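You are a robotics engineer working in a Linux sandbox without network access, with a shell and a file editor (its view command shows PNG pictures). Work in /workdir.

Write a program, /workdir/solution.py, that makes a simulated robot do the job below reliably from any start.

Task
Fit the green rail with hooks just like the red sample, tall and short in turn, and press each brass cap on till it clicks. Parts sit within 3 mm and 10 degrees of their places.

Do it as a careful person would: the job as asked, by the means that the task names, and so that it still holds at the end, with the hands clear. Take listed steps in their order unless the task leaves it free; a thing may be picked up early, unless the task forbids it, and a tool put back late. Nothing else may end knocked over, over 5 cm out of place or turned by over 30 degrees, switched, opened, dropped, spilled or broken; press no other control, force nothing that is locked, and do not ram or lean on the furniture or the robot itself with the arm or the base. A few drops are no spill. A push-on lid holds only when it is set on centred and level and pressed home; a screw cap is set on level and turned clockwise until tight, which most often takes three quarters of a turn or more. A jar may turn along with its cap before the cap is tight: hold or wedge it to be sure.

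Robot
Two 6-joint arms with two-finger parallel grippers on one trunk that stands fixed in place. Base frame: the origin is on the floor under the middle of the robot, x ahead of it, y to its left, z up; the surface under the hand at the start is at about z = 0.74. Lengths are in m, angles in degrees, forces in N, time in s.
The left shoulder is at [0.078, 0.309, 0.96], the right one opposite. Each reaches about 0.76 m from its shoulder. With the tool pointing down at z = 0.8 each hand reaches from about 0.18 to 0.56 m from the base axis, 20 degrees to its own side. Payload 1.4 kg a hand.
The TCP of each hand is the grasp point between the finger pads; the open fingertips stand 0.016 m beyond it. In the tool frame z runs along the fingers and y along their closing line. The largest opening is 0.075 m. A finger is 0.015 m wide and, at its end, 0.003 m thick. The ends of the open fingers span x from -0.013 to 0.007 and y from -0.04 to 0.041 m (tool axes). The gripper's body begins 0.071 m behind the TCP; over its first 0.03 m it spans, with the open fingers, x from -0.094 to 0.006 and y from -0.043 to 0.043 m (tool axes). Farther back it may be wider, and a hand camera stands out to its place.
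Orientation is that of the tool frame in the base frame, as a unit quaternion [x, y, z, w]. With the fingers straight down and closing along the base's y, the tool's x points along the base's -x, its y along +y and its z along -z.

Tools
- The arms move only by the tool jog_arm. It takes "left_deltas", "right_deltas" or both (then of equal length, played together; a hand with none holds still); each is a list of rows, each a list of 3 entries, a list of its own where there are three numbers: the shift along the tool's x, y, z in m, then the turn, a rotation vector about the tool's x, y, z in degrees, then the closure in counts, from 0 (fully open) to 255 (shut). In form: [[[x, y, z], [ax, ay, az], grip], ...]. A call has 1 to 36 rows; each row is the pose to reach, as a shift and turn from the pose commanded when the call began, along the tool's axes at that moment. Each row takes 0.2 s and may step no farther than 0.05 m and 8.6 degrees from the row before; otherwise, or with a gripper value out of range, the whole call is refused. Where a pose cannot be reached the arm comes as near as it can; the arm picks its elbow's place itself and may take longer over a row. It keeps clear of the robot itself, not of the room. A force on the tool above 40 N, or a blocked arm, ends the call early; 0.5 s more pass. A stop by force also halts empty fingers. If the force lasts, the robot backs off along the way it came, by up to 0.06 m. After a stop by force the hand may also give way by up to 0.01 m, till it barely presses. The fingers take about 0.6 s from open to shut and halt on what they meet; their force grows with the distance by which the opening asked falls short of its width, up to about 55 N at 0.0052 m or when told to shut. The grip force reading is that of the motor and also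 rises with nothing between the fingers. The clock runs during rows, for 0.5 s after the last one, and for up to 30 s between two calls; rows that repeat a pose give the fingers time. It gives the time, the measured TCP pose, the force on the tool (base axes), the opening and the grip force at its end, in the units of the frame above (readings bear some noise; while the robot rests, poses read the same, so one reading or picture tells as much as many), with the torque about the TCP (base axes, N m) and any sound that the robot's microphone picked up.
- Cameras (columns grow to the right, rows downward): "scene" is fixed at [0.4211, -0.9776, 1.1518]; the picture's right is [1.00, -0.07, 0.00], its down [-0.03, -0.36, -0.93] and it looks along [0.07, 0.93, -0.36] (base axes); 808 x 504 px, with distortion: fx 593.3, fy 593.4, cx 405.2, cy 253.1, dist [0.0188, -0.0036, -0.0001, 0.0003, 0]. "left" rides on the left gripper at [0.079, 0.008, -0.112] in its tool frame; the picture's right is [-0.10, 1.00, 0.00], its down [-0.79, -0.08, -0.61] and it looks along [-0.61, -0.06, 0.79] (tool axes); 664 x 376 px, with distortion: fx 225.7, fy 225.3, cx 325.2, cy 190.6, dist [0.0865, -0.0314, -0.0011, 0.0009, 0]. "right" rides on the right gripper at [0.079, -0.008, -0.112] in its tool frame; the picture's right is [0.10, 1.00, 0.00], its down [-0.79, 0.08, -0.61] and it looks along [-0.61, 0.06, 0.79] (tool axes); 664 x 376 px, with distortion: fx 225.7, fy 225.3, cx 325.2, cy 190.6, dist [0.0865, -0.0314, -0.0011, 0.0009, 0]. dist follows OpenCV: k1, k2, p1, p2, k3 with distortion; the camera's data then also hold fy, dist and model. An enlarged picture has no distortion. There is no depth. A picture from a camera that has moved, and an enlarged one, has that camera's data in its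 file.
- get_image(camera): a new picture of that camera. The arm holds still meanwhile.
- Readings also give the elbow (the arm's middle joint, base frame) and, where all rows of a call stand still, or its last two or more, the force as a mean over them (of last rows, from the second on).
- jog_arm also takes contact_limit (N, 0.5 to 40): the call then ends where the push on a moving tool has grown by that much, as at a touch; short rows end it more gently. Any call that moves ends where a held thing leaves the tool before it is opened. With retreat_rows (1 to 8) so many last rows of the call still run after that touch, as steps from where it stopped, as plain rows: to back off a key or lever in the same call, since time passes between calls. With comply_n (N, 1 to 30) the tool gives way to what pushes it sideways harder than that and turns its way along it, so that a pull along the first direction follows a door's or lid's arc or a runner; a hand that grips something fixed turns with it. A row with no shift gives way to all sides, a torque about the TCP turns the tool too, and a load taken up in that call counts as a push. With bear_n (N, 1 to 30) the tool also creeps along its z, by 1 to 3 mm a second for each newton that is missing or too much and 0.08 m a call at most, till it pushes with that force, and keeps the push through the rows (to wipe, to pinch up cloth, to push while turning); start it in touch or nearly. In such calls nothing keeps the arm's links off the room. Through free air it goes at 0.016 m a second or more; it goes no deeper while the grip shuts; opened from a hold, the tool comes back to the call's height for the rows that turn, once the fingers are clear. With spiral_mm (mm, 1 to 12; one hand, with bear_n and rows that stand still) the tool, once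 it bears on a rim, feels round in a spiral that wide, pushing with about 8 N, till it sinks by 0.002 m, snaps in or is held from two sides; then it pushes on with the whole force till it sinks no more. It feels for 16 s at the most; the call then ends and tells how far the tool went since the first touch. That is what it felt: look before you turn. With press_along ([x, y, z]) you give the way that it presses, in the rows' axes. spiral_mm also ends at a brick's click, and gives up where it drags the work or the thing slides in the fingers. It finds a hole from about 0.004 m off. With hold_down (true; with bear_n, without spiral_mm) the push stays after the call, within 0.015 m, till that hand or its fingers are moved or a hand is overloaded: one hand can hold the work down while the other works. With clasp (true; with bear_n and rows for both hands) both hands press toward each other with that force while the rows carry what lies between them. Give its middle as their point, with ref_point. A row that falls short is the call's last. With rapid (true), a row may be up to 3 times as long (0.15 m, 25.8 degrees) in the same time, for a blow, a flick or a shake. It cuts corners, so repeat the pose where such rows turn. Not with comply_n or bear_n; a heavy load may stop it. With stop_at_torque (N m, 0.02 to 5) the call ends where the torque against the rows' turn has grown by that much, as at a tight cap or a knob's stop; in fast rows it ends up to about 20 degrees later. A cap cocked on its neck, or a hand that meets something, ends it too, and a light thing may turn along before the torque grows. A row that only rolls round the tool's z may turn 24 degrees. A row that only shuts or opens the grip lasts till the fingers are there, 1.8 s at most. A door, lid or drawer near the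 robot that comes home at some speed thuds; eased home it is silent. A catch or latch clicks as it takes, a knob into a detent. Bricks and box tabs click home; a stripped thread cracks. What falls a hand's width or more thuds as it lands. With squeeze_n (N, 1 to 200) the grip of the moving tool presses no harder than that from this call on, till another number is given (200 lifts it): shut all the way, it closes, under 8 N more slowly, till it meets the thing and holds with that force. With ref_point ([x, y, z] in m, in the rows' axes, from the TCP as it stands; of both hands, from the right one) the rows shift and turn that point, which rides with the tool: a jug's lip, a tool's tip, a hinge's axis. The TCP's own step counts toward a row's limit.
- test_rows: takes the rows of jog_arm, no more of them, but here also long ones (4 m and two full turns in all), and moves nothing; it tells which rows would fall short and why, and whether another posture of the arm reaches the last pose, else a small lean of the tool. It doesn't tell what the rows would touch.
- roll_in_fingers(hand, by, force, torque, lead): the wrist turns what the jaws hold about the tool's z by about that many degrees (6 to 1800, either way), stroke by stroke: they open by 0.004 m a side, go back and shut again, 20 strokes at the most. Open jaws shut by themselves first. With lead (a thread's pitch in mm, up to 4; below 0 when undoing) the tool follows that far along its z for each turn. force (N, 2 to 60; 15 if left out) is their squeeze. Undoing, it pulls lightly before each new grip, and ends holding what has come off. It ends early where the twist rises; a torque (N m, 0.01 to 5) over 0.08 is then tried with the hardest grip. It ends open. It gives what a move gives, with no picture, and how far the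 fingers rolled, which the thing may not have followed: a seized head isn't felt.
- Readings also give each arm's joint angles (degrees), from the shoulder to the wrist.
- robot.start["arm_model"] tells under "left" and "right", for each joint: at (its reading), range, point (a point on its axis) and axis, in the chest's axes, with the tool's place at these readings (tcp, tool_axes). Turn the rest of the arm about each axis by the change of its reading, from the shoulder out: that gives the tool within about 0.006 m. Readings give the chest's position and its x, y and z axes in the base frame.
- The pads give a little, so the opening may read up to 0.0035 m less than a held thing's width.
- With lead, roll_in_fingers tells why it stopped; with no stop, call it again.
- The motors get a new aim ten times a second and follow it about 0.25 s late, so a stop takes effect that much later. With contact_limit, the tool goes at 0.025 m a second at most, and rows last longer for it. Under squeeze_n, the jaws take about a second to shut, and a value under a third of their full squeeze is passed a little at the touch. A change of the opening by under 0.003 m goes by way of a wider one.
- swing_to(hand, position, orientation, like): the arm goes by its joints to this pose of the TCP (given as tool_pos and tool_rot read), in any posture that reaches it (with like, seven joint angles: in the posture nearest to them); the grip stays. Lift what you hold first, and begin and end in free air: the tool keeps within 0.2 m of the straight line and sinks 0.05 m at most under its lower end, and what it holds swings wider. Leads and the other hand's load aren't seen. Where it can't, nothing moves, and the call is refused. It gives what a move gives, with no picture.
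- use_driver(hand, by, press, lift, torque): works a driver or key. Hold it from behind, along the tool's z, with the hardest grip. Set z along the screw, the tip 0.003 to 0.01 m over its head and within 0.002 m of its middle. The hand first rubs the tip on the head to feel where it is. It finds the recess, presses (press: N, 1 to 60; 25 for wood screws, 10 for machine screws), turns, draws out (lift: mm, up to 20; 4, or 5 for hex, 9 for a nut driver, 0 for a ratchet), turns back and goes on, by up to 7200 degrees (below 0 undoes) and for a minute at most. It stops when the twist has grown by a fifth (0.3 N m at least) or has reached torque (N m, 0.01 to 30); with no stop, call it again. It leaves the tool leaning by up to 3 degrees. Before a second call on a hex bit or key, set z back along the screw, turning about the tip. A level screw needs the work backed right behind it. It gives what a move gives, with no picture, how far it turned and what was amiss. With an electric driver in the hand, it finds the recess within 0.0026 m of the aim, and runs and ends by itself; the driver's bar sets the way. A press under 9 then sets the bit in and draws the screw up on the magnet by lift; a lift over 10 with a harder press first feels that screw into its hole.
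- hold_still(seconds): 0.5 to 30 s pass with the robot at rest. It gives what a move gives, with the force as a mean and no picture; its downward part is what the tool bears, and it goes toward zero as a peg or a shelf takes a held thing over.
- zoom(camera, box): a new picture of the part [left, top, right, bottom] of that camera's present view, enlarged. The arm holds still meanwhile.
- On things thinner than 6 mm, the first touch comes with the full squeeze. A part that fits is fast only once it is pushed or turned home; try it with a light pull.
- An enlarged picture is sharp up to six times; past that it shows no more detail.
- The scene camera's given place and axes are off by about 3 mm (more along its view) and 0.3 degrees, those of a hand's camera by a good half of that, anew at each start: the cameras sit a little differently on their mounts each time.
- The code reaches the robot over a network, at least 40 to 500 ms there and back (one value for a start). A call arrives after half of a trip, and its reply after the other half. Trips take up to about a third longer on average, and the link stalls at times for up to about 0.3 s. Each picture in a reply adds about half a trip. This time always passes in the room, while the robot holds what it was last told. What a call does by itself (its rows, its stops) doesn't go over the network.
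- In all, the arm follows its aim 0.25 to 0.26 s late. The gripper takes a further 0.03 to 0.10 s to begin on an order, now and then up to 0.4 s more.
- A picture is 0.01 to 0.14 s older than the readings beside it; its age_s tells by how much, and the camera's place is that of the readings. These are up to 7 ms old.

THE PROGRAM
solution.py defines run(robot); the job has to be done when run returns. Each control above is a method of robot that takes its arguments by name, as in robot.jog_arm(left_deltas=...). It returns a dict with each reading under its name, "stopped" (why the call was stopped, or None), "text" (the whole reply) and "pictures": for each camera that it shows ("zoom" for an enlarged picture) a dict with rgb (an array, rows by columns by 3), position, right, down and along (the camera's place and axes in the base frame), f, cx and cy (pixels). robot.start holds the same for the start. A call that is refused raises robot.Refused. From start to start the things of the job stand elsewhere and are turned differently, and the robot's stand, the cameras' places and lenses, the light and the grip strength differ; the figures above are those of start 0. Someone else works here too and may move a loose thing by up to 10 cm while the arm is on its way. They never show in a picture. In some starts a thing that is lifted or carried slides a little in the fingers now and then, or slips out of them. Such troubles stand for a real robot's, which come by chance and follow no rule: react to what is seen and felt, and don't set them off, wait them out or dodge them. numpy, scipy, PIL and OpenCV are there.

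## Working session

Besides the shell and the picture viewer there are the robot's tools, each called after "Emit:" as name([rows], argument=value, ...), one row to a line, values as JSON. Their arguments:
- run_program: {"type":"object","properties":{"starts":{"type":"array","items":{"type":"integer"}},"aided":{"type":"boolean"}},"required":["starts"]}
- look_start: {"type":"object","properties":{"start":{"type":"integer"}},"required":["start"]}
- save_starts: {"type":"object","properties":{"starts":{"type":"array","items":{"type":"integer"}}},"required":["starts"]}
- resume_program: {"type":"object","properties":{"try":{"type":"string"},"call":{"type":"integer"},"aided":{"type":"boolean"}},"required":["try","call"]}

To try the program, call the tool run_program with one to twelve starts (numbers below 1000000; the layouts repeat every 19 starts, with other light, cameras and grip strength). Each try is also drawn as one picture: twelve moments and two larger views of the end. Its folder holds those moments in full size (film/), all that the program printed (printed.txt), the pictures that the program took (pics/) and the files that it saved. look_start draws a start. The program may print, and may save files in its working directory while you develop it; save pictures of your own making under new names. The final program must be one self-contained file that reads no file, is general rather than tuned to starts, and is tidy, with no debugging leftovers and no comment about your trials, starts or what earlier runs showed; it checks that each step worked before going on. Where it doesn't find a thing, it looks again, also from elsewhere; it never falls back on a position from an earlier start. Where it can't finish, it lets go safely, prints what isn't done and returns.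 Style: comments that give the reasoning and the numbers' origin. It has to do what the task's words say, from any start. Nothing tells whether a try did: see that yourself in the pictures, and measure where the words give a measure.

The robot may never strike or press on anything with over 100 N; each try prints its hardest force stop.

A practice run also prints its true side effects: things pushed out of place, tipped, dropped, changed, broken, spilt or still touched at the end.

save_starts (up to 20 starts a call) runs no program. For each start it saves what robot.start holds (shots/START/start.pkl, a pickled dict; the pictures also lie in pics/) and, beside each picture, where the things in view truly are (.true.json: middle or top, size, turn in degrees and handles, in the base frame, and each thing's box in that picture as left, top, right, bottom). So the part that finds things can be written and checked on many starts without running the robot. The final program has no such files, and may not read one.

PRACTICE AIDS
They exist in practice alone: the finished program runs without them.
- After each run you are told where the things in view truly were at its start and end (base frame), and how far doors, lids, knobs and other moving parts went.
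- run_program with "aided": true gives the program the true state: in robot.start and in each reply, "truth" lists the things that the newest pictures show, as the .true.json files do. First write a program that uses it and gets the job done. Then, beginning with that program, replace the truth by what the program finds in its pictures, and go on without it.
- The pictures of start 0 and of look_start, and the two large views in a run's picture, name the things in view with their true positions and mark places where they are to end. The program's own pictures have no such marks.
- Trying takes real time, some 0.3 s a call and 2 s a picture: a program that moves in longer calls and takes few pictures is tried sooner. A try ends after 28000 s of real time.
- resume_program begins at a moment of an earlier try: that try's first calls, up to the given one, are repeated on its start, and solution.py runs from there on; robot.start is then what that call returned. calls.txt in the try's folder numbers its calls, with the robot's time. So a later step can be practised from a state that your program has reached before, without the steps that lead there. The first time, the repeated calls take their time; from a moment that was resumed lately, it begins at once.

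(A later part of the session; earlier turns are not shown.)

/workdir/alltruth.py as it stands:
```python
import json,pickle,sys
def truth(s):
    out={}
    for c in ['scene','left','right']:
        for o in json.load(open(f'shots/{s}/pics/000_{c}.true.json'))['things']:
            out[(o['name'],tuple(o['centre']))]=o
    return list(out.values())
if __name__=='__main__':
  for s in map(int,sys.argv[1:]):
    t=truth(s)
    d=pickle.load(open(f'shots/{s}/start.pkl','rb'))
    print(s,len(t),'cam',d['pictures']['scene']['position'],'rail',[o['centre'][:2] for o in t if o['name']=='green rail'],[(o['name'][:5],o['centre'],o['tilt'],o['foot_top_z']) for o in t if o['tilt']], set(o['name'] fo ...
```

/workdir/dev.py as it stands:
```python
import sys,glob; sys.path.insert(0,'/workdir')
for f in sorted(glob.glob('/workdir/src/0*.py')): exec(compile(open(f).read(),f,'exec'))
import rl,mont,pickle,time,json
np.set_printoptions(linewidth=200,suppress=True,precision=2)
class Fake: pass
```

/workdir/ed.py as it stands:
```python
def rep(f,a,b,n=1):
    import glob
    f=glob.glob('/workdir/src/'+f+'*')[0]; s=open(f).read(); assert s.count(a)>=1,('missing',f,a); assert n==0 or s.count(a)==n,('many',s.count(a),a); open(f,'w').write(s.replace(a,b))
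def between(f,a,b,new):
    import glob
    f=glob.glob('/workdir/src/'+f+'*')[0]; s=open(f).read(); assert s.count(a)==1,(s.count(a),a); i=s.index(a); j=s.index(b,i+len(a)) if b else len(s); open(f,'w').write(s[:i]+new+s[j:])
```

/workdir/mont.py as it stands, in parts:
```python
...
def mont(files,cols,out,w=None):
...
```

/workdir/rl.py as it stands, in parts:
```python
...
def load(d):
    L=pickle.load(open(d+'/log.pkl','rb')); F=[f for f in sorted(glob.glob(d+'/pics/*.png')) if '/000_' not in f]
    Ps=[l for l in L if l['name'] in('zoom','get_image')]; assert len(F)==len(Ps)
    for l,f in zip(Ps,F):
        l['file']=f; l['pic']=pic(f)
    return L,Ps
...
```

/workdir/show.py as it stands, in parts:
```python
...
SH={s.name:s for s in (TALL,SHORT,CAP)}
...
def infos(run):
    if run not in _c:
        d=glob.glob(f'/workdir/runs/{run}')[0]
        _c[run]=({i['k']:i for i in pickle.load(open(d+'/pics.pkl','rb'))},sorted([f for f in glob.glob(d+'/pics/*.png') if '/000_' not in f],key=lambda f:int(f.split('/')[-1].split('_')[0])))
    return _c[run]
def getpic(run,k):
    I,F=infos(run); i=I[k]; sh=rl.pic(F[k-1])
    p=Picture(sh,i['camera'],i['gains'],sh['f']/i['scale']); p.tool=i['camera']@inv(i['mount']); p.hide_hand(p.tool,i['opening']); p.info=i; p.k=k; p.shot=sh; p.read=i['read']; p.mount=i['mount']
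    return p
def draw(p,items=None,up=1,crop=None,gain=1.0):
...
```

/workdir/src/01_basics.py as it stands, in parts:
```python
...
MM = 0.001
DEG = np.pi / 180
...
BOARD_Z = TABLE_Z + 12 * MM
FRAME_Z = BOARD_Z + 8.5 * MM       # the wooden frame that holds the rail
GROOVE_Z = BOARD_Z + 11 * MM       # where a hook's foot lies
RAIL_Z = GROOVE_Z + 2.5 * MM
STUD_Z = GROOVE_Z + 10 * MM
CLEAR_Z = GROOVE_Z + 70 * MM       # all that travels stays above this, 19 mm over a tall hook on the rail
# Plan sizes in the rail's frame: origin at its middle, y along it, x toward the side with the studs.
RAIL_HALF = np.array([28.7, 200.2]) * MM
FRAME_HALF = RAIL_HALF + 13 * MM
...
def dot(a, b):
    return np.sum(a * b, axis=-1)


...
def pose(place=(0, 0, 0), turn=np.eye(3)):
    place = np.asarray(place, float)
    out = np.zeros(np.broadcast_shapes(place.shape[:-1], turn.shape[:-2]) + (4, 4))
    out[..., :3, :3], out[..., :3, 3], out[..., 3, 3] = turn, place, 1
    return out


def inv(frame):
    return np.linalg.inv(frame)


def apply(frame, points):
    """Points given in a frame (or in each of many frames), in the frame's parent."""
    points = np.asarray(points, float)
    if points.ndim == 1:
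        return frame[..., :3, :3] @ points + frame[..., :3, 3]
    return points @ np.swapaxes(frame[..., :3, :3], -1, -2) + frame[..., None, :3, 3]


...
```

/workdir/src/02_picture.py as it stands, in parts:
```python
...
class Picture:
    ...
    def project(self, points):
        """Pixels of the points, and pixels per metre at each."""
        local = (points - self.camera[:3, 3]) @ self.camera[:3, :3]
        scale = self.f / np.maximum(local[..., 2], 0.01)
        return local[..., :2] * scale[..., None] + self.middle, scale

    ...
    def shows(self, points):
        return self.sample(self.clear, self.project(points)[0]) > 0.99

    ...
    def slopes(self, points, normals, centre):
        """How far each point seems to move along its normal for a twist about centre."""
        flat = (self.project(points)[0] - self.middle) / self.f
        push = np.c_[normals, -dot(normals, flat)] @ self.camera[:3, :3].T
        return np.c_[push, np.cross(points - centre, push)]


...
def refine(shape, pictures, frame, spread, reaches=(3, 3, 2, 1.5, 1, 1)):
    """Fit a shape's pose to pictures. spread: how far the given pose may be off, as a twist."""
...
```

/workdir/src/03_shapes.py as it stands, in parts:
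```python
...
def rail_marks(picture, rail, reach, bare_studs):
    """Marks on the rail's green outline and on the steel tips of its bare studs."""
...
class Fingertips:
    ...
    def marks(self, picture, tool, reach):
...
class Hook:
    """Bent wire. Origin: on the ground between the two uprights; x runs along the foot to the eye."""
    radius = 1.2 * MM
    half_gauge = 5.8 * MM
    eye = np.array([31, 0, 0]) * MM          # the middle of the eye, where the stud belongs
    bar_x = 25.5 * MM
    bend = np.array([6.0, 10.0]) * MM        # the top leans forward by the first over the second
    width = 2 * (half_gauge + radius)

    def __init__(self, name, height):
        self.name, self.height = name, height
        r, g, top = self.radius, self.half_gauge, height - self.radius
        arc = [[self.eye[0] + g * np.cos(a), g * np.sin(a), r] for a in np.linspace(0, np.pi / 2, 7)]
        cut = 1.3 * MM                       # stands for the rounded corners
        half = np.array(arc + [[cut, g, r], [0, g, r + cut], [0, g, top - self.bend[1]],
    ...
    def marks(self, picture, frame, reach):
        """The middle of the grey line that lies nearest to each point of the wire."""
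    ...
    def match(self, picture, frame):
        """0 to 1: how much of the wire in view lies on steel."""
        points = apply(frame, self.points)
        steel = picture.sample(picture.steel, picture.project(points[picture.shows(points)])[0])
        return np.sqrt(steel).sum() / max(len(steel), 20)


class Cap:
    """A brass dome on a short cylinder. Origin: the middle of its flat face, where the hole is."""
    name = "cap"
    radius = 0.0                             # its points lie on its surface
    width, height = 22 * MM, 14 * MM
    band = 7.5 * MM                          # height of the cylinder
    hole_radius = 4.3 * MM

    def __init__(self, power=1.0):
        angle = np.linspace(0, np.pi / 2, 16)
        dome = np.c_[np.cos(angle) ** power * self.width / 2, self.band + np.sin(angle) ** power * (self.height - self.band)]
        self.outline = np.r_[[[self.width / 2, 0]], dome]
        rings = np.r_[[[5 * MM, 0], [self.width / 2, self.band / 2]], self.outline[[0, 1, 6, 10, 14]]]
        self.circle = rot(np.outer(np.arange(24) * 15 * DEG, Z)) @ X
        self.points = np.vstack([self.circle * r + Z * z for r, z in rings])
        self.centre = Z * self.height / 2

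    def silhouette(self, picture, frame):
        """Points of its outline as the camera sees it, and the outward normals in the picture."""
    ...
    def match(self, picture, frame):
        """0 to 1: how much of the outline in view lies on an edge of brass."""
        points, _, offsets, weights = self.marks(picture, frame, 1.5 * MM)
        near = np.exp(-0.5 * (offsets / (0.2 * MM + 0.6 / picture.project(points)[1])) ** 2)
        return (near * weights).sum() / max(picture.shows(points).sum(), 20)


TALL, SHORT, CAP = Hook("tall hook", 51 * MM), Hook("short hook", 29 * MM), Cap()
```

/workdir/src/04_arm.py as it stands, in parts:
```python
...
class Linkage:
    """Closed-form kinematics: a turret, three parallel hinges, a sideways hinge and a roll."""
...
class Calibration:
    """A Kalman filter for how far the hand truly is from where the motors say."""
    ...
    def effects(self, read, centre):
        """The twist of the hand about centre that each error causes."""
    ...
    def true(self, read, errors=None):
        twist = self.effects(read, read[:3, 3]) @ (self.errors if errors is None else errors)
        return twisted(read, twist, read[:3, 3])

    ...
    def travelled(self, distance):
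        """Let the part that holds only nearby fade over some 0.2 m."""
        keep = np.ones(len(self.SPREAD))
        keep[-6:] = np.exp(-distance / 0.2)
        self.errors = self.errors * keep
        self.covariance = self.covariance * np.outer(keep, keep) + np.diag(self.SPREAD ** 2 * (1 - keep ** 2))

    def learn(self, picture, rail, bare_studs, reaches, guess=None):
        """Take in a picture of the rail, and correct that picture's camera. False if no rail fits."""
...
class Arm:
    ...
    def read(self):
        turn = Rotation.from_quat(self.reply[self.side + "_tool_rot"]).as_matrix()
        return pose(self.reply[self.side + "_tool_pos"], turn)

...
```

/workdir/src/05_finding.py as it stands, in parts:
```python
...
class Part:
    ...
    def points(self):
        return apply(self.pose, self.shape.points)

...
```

View /workdir/pics/m.png

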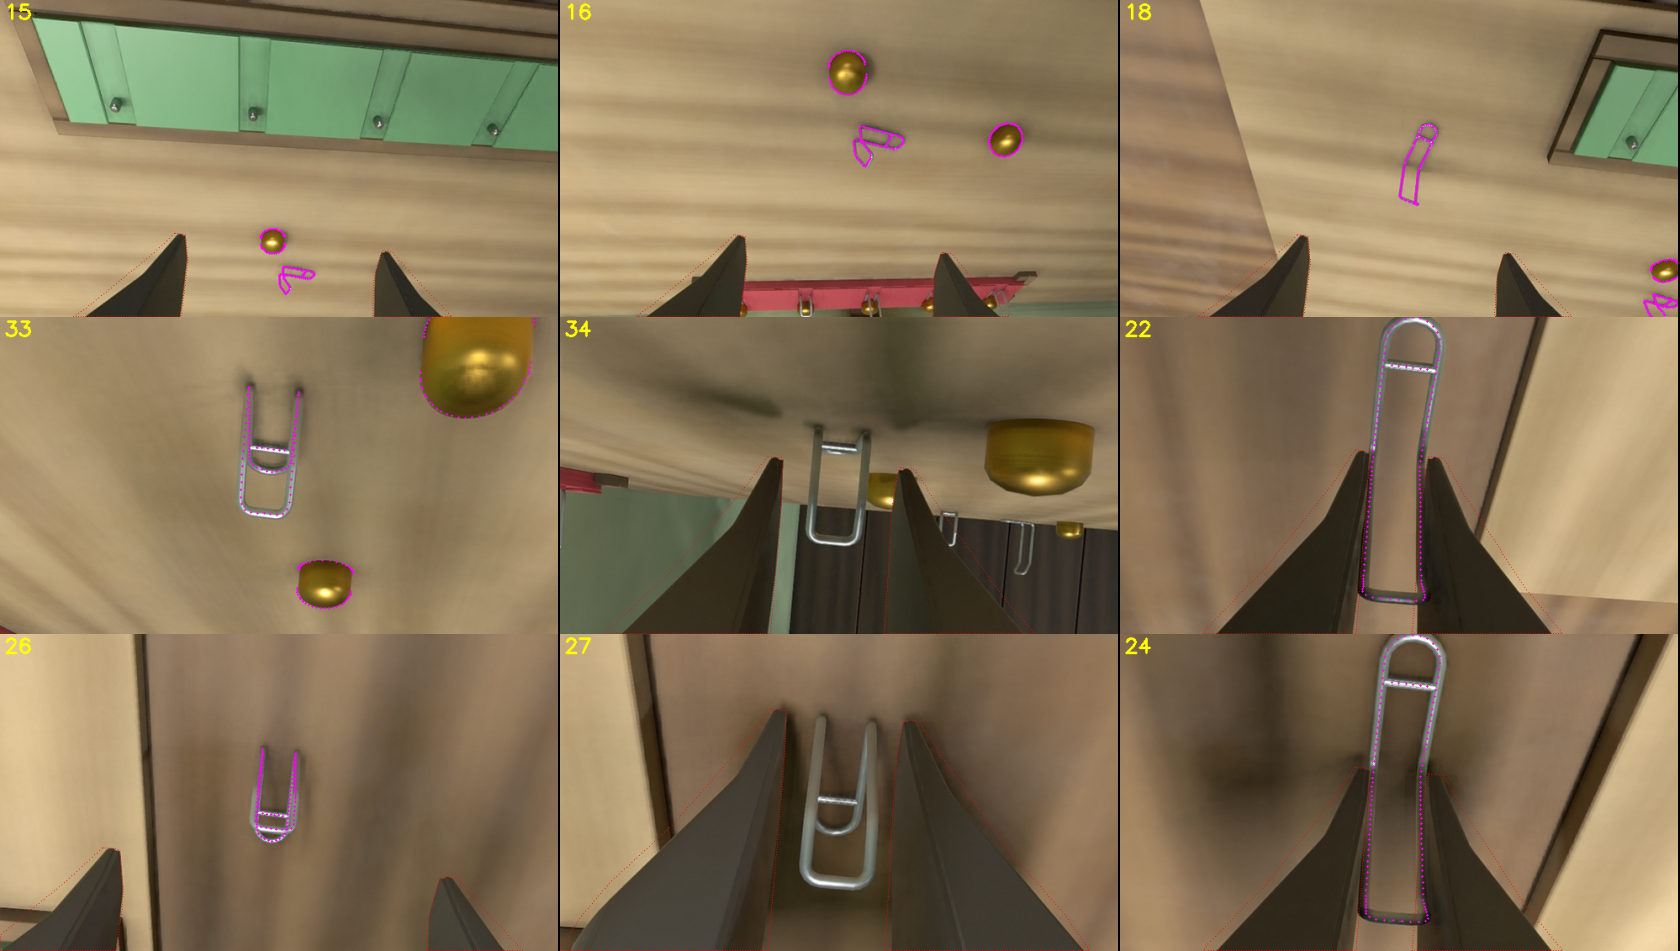

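```bash
cd /workdir && cat > bundle.py <<'E'
exec(open('/workdir/show.py').read().split("if __name__")[0])
NM={'tall hook':'tall wire hook','short hook':'short wire hook','cap':'brass dome cap'}
from alltruth import truth
def ties(p,rail,railtrue):
    out=[]
    for n,f in p.info['draw'] if 'rail' in p.info else []:
        s=SH[n]; mid=apply(f,(s.points.max(0)+s.points.min(0))/2)
        for o in p.info['truth'] or []:
            c=apply(rail@inv(railtrue),o['centre']); c[2]=o['foot_top_z'][0]+s.height/2
            if o['name']==NM[n] and o['tilt']==0 and np.linalg.norm(c-mid)<0.025 and s.match(p,f)>0.75 and f[2,2]>0.9 and p.shows(apply(f,s.points)).all():
                px,sc=p.project(c); out.append((np.array([c,c]),np.eye(2),(p.project(mid)[0]-px)/sc))
    return out
SETS=[('007_start18',18,'left'),('007_start18',18,'right'),('008_start0',0,'right'),('008_start10',10,'right')]
names=['near top x','near top z','far top x','far top z','near low x','near low z','far low x','far low z','end top y','end top z','end low y','end low z','stud x','stud z','pitch']
if __name__=='__main__':
  data=[]
  for run,s,side in SETS:
    d=pickle.load(open(f'shots/{s}/start.pkl','rb')); C=Calibration(Linkage(d,side))
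    I,F=infos(run); rail=[i['rail'] for i in I.values() if 'rail' in i][0]
    rt=pose([*[o['centre'] for o in truth(s) if o['name']=='green rail'][0][:2],0])
    P=[getpic(run,k) for k,i in I.items() if i['side']==side]; P=[p for p in P if np.allclose(p.mount,P[-1].mount)]
    cal=[p for p in P if 'rail' not in p.info and not p.info['draw'] and p.f<P[1].f*1.8][:14]
    for p in cal: C.travelled(.3); C.learn(p,rail,list(range(5)),(40,40,25,12,6,3,2,2))
    e0=C.errors.copy(); e0[-6:]=0
    pics=[]
    for p in P:
        t=ties(p,rail,rt); old=p.camera; p.camera=C.true(p.read,e0)@p.mount; rows=[]
        for pts,nr,off in t:
            p.camera,new=old,p.camera; m=p.project(pts[0]); m=m[0]+off*m[1]; p.camera=new; q=p.project(pts[0])
            rows.append((pts,nr,(m-q[0])/q[1],np.full(2,1/(0.6*MM)**2),np.zeros((2,15,3)),np.full(2,9)))
        if p in cal:
            pts,nr,off,w=rail_marks(p,rail,3*MM,list(range(5))); k=w>0; pts,nr,off,w=pts[k],nr[k],off[k],w[k]
            loc=apply(inv(rail),pts); D=np.zeros((len(pts),15,3)); cls=np.zeros(len(pts),int)
            for j,l in enumerate(loc):
                low=l[2]<RAIL_Z-MM
                if l[2]>RAIL_Z+MM: D[j,12]=X; D[j,13]=Z; D[j,14]=Y*l[1]/0.084; cls[j]=6
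                elif abs(l[1])>RAIL_HALF[1]-MM: i=8+2*low; D[j,i]=Y*np.sign(l[1]); D[j,i+1]=Z; cls[j]=i//2
                else: i=2*(l[0]>0)+4*low; D[j,i]=X; D[j,i+1]=Z; cls[j]=i//2
            rows.append((pts,nr,off,w/(0.6*MM)**2,D@rail[:3,:3].T,cls))
        if rows:
            pts,nr,off,w,D,cls=(np.concatenate(c) for c in zip(*rows)); c=pts.mean(0); S=p.slopes(pts,nr,c)
            pics.append((-S@C.effects(p.read,c),np.einsum('nk,npk->np',S[:,:3],D),off,w,cls))
    data.append((e0,pics))
  N=15+sum(20+6*len(p) for _,p in data); A=[];b=[];W=[];K=[]; prior=[np.full(15,2*MM)]; mean=[np.zeros(15)]; at=15; ats=[]
  for e0,pics in data:
    a0=at; ats.append(a0); at+=20; prior.append(Calibration.SPREAD[:20]*1.5); mean.append(-e0[:20])
    for E,M,off,w,cls in pics:
        R=np.zeros((len(off),N)); R[:,:15]=M; R[:,a0:a0+20]=E[:,:20]; R[:,at:at+6]=E[:,20:]; at+=6; prior.append(Calibration.SPREAD[20:]); mean.append(np.zeros(6)); A.append(R); b.append(off); W.append(w); K.append(cls)
  A,b,W,K,prior,mean=map(np.concatenate,(A,b,W,K,prior,mean)); rw=np.ones(len(b))
  for it in range(6):
    H=A.T*(W*rw)@A+np.diag(1/prior**2); x=np.linalg.solve(H,A.T@(W*rw*b)+mean/prior**2); r=b-A@x; rw=1/(1+(r/np.where(K==9,2*MM,0.5*MM))**2)
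  sd=np.sqrt(np.diag(inv(H)))
  print(' | '.join(f'{n} {v*1000:.2f}±{s*1000:.2f}' for n,v,s in zip(names,x,sd)))
  print([(int(k),int((K==k).sum()),round(float(np.median(abs(r[K==k]))*1480),2)) for k in np.unique(K)])
  U=np.r_[np.full(10,DEG),np.full(3,MM),DEG,DEG,MM,MM,MM,DEG,DEG]
  for (e0,p),a in zip(data,ats): print((e0[:20]+x[a:a+20])/U); print('   local rms',x[a+20:a+20+6*len(p)].reshape(-1,6).std(0)/[MM,MM,MM,DEG,DEG,DEG])
  print(sd[a:a+20]/U)
E
python3 bundle.py
```

```text
near top x -0.41±0.31 | near top z -1.06±0.63 | far top x 0.31±0.27 | far top z -0.36±0.41 | near low x 0.53±0.28 | near low z -1.46±0.51 | far low x -0.35±0.47 | far low z -1.60±1.39 | end top y 0.59±0.23 | end top z -0.43±0.45 | end low y 1.29±0.30 | end low z -0.32±0.56 | stud x 0.02±0.25 | stud z -0.73±0.37 | pitch 0.09±0.08
[(0, 213, 0.21), (1, 1605, 0.09), (2, 1405, 0.22), (3, 88, 0.22), (4, 299, 0.19), (5, 140, 0.25), (6, 174, 0.16), (9, 114, 0.22)]
[-3.84  0.47  0.13  3.28  3.17  1.97  0.43  0.19  0.56  0.83 30.3  23.99 -0.59 -0.23 -0.61  0.72 -0.08 -2.39  0.05 -0.37]
   local rms [0.14 0.25 0.11 0.02 0.02 0.04]
[ -2.38   0.38   0.22  -0.41  -1.2   -1.76   0.4    0.29   0.42   0.81 -13.13  30.96   2.01  -0.17  -0.7    0.92   0.08  -1.45  -0.38   0.05]
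   local rms [0.17 0.29 0.14 0.03 0.02 0.02]
[ 0.11 -0.14  0.47 -0.03 -1.38  0.53  0.47 -0.06  0.71  0.6   4.97 -0.88 -0.58  0.09 -0.54  0.18  0.29 -1.   -0.09  0.09]
   local rms [0.22 0.36 0.15 0.03 0.02 0.05]
[ 0.06  0.28  0.86 -0.36 -0.83 -0.61  0.33  0.02  0.52  0.5  -0.1  -4.97 -0.22 -0.16 -1.07  0.86 -0.04 -1.55 -0.3  -0.13]
   local rms [0.3  0.38 0.17 0.03 0.02 0.05]
[0.08 0.37 0.23 0.2  0.07 0.09 0.15 0.35 0.24 0.37 0.88 0.62 2.08 0.11 0.23 0.33 0.32 0.75 0.1  0.1 ]
```

```bash
cd /workdir && python3 - <<'E'
s=open('bundle.py').read()
s=s.replace("names=['near top x'","names=['half w','half l','top z','near low z','far low z','end low z','bias px','bias px low','-','-','-','-','stud x','stud z','pitch']#['near top x'")
s=s.replace("i=8+2*low; D[j,i]=Y*np.sign(l[1]); D[j,i+1]=Z; cls[j]=i//2","i=8+2*low; D[j,1]=Y*np.sign(l[1]); D[j,5 if low else 2]=Z; cls[j]=i//2")
s=s.replace("D[j,i]=X; D[j,i+1]=Z; cls[j]=i//2","D[j,0]=X*np.sign(l[0]); D[j,3+(l[0]>0) if low else 2]=Z; cls[j]=i//2\n                if cls[j]!=6: D[j,6+low]=rail[:3,:3].T@p.camera[:3,:2]@nr[j]/p.project(pts[j])[1]*1000")
open('bundle.py','w').write(s)
E
python3 bundle.py; cat > /tmp/a.py <<'E'
exec(open('/workdir/show.py').read().split("if __name__")[0])
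ims=[]
for run,k,box in (('008_start0',24,(130,0,400,150)),('008_start0',48,(100,0,400,170)),('008_start0',44,(60,150,360,320)),('008_start10',34,(470,90,664,230)),('008_start0',6,None),('008_start0',8,None)):
    im=getpic(run,k).shot['rgb'][...,::-1]
    if box: im=im[box[1]:box[3],box[0]:box[2]]
    ims.append(np.ascontiguousarray((255*(im/255.)**.7).astype(np.uint8)))
mont.mont(ims,2,'pics/m.png',700)
E
python3 /tmp/a.py
```

```text
half w -0.04±0.10 | half l 0.40±0.22 | top z -0.47±0.37 | near low z -1.06±0.46 | far low z -0.73±0.83 | end low z -1.62±0.53 | bias px 0.39±0.10 | bias px low -0.30±0.15 | - 0.00±2.00 | - 0.00±2.00 | - 0.00±2.00 | - 0.00±2.00 | stud x -0.07±0.09 | stud z -0.57±0.36 | pitch 0.09±0.08
[(0, 213, 0.18), (1, 1605, 0.1), (2, 1405, 0.22), (3, 88, 0.28), (4, 299, 0.2), (5, 140, 0.66), (6, 174, 0.15), (9, 114, 0.22)]
[-3.82  0.43  0.19  3.28  3.15  1.97  0.46  0.14  0.6   0.84 30.4  24.   -0.27 -0.24 -0.58  0.72 -0.12 -2.31  0.03 -0.4 ]
   local rms [0.15 0.25 0.13 0.02 0.02 0.04]
[ -2.37   0.4    0.21  -0.36  -1.2   -1.76   0.41   0.24   0.43   0.78 -13.08  30.78   1.92  -0.13  -0.7    0.91   0.06  -1.45  -0.38   0.02]
   local rms [0.18 0.29 0.16 0.03 0.02 0.02]
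[ 0.11 -0.19  0.52  0.04 -1.37  0.53  0.49 -0.2   0.73  0.57  5.12 -0.91 -0.39  0.1  -0.48  0.34  0.27 -0.88 -0.08  0.03]
   local rms [0.23 0.36 0.17 0.03 0.02 0.05]
[ 0.07  0.37  0.85 -0.3  -0.82 -0.62  0.3  -0.1   0.5   0.52  0.05 -5.19  0.21 -0.11 -1.02  0.83  0.02 -1.64 -0.28 -0.12]
   local rms [0.3  0.38 0.18 0.03 0.02 0.05]
[0.08 0.37 0.23 0.2  0.07 0.09 0.15 0.35 0.24 0.37 0.87 0.62 2.05 0.11 0.22 0.33 0.32 0.75 0.1  0.1 ]
```

View /workdir/pics/m.png

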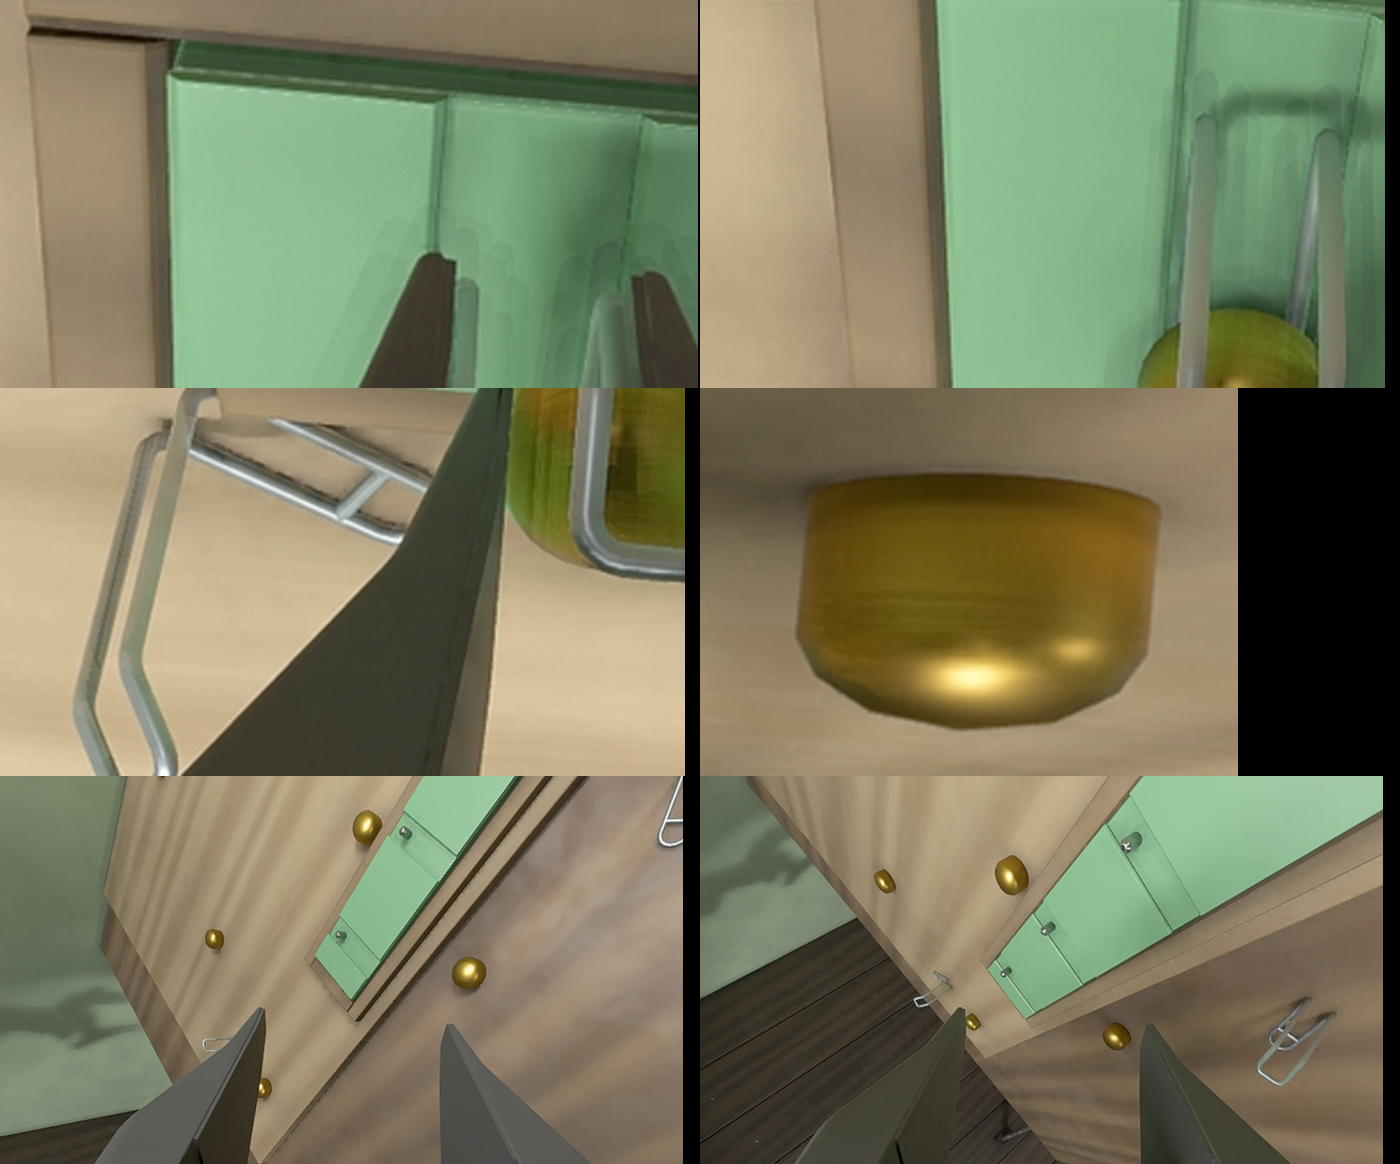

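```bash
cd /workdir && cat > /tmp/e.py <<'E'
import sys; sys.path.insert(0,'/workdir')
from ed import *
between('03','    band = 7.5 * MM','        self.circle','''    band = 8.4 * MM                          # height of the cylinder
    hole_radius = 4.3 * MM
    outline = np.array([[11, 0], [11, 8.4], [9.6, 11.1], [5.8, 13.2], [0, 14]]) * MM      # radius and height

    def __init__(self):
        rings = np.r_[[[5 * MM, 0], [self.width / 2, self.band / 2]], self.outline]
''')
rep('01','BOARD_Z + 8.5 * MM       #','BOARD_Z + 8 * MM         #')
rep('01','BOARD_Z + 11 * MM','BOARD_Z + 12 * MM')
rep('01','GROOVE_Z + 2.5 * MM','GROOVE_Z + 1.5 * MM')
rep('01','GROOVE_Z + 10 * MM','GROOVE_Z + 9 * MM')
rep('01','[28.7, 200.2]','[28.7, 200.7]')
E
python3 /tmp/e.py; cat > /tmp/a.py <<'E'
exec(open('/workdir/show.py').read().split("if __name__")[0])
from scipy.optimize import least_squares
FREE=np.r_[np.full(3,20*MM),np.full(2,1*DEG),20*DEG]
obs={n:[] for n in SH}
for run in ('007_start18','008_start0','008_start10'):
    for k,i in infos(run)[0].items():
        if i['draw'] and i['scale']>2500:
            p=getpic(run,k)
            for n,f in i['draw']:
                if p.shows(apply(f,SH[n].points)).mean()>.98 and 'held' not in i:
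                    g=refine(SH[n],[p],f,FREE,(3,3,2,2,1.5,1,1,1))
                    if SH[n].match(p,g)>0.8 and (n!='cap' or f[2,2]>.99): obs[n].append((p,g,run[:3]+run[-2:],(g-f)[2,3]))
print({n:len(v) for n,v in obs.items()})
for n in obs: print(n,[(r,p.k,round(dz*1000,1)) for p,g,r,dz in obs[n]].__repr__().replace('np.float64','').replace("'",'').replace(' ',''))
def fit(items,setp,x0,pts):
    x=np.array(x0,float); fr=[g for _,_,g in items]
    for it in range(4):
        S=setp(x); fr=[refine(S[n],[p],g,FREE,(1.5,1,1)) for (n,p,_),g in zip(items,fr)]
        H=np.eye(len(x))*1e-2; v=np.zeros(len(x)); rs=[]
        Sd=[setp(x+0.05*e) for e in np.eye(len(x))]
        for (n,p,_),g in zip(items,fr):
            P,nr,off,w=S[n].marks(p,g,MM); w=w/(1+(off/(.3*MM))**2); J=p.slopes(P,nr,P.mean(0))
            D=np.stack([dot(pts(s[n],p,g,P)-P,J[:,:3])/0.05 for s in Sd],1)/MM
            A=J.T*w@J+np.diag((0.3*MM/FREE)**2); B=J.T*w@D
            H+=D.T*w@D-B.T@np.linalg.solve(A,B); v+=D.T*w@off/MM-B.T@np.linalg.solve(A,J.T*w@off/MM); rs+=list(off[w>.3])
        x+=np.linalg.solve(H,v); print(x,np.std(rs)*1000)
    print('sd',np.sqrt(np.diag(inv(H)))*.3)
def capp(x):
    c=Cap(); c.outline=np.array([[11,0],[11,x[0]],[x[1],x[2]],[x[3],x[4]],[0,x[5]]])*MM; return {'cap':c}
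fit([('cap',p,g) for p,g,_,_ in obs['cap']],capp,[8.4,9.6,11.1,5.8,13.2,14],lambda s,p,g,P:s.silhouette(p,g)[0])
def hookp(x):
    out={}
    for n,h,b in (('tall hook',x[0],x[4:6]),('short hook',x[1],x[6:8])):
        class H(Hook): half_gauge=x[2]*MM; bar_x=x[3]*MM; bend=b*MM; eye=np.array([36.6-x[2],0,0])*MM
        out[n]=H(n,h*MM)
    return out
def near(s,p,g,P):
    Q=apply(g,s.points); R=s.runs@g[:3,:3].T; j=np.linalg.norm(P[:,None]-Q,axis=2).argmin(1); return Q[j]+R[j]*dot(P-Q[j],R[j])[:,None]
fit([(n,p,g) for n in ('tall hook','short hook') for p,g,_,_ in obs[n]],hookp,[51,29,5.8,25.5,6,10,6,10],near)
E
python3 /tmp/a.py
```

```text
{'tall hook': 13, 'short hook': 10, 'cap': 18}
tall hook [(00718,43,(0.0)),(00718,46,(0.7)),(00718,47,(-0.2)),(00718,48,(0.5)),(00718,49,(-0.2)),(00718,54,(1.9)),(00718,55,(-0.3)),(00718,56,(2.5)),(00718,57,(1.7)),(008t0,20,(4.5)),(008t0,26,(8.2)),(00810,20,(1.6)),(00810,26,(-0.1))]
short hook [(00718,42,(1.2)),(00718,43,(1.6)),(00718,47,(2.8)),(00718,60,(-1.2)),(00718,61,(0.4)),(008t0,27,(-1.7)),(008t0,32,(0.9)),(008t0,33,(3.4)),(008t0,39,(1.3)),(00810,33,(-0.4))]
cap [(00718,44,(-1.5)),(00718,45,(-0.8)),(00718,46,(-0.9)),(00718,48,(-1.2)),(00718,49,(-0.5)),(00718,50,(-3.3)),(00718,51,(-1.8)),(00718,52,(-1.9)),(00718,53,(-1.6)),(00718,53,(-2.3)),(00718,58,(-1.0)),(00718,59,(-0.7)),(008t0,40,(-2.7)),(008t0,49,(-0.9)),(008t0,57,(-5.0)),(00810,33,(-4.7)),(00810,40,(0.3)),(00810,48,(-3.3))]
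[ 8.66  9.81 10.98  6.1  13.38 14.  ] 0.08731224911719036
[ 8.76  9.93 10.87  6.05 13.49 14.  ] 0.08230823426727317
[ 8.79 10.03 10.73  6.23 13.43 14.  ] 0.08144832403425677
[ 8.81 10.1  10.66  6.32 13.41 14.  ] 0.0807384546629238
sd [0.14 0.13 0.24 0.94 0.46 3.  ]
[50.84 28.72  5.89 25.41  6.38  9.81  6.17  9.58] 0.11579192178319865
[50.7  28.83  5.91 25.4   6.5   9.74  6.34  9.53] 0.09106056616994272
[50.58 28.83  5.91 25.39  6.54  9.7   6.41  9.46] 0.08689879898113982
[50.5  28.84  5.91 25.39  6.55  9.68  6.47  9.45] 0.08534253471933577
sd [0.27 0.28 0.02 0.04 0.1  0.23 0.18 0.57]
```

```bash
cd /workdir && cat > /tmp/e.py <<'E'
import sys; sys.path.insert(0,'/workdir')
from ed import *
rep('03','band = 8.4','band = 8.7'); rep('03','[11, 8.4], [9.6, 11.1], [5.8, 13.2]','[11, 8.7], [9.9, 10.9], [6.1, 13.4]')
rep('03','half_gauge = 5.8','half_gauge = 5.9'); rep('03','np.array([31, 0, 0]) * MM          #','np.array([30.7, 0, 0]) * MM        #'); rep('03','bar_x = 25.5','bar_x = 25.4')
rep('03','[6.0, 10.0]) * MM        #','[6.5, 9.6]) * MM         #'); rep('03','51 * MM), Hook("short hook", 29','50.7 * MM), Hook("short hook", 28.8')
E
python3 /tmp/e.py; cat > /tmp/a.py <<'E'
exec(open('/workdir/show.py').read().split("if __name__")[0])
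ims=[]
for run,k in (('008_start0',18),('008_start10',18),('008_start0',14)):
    p=getpic(run,k); ims+=[draw(p,[]),cv2.cvtColor((p.steel*255).astype(np.uint8),cv2.COLOR_GRAY2BGR),cv2.cvtColor(np.clip(p.colour*420,0,255).astype(np.uint8),cv2.COLOR_GRAY2BGR)]
mont.mont(ims,3,'pics/m.png',600)
E
python3 /tmp/a.py
```

```text
(no output)
```

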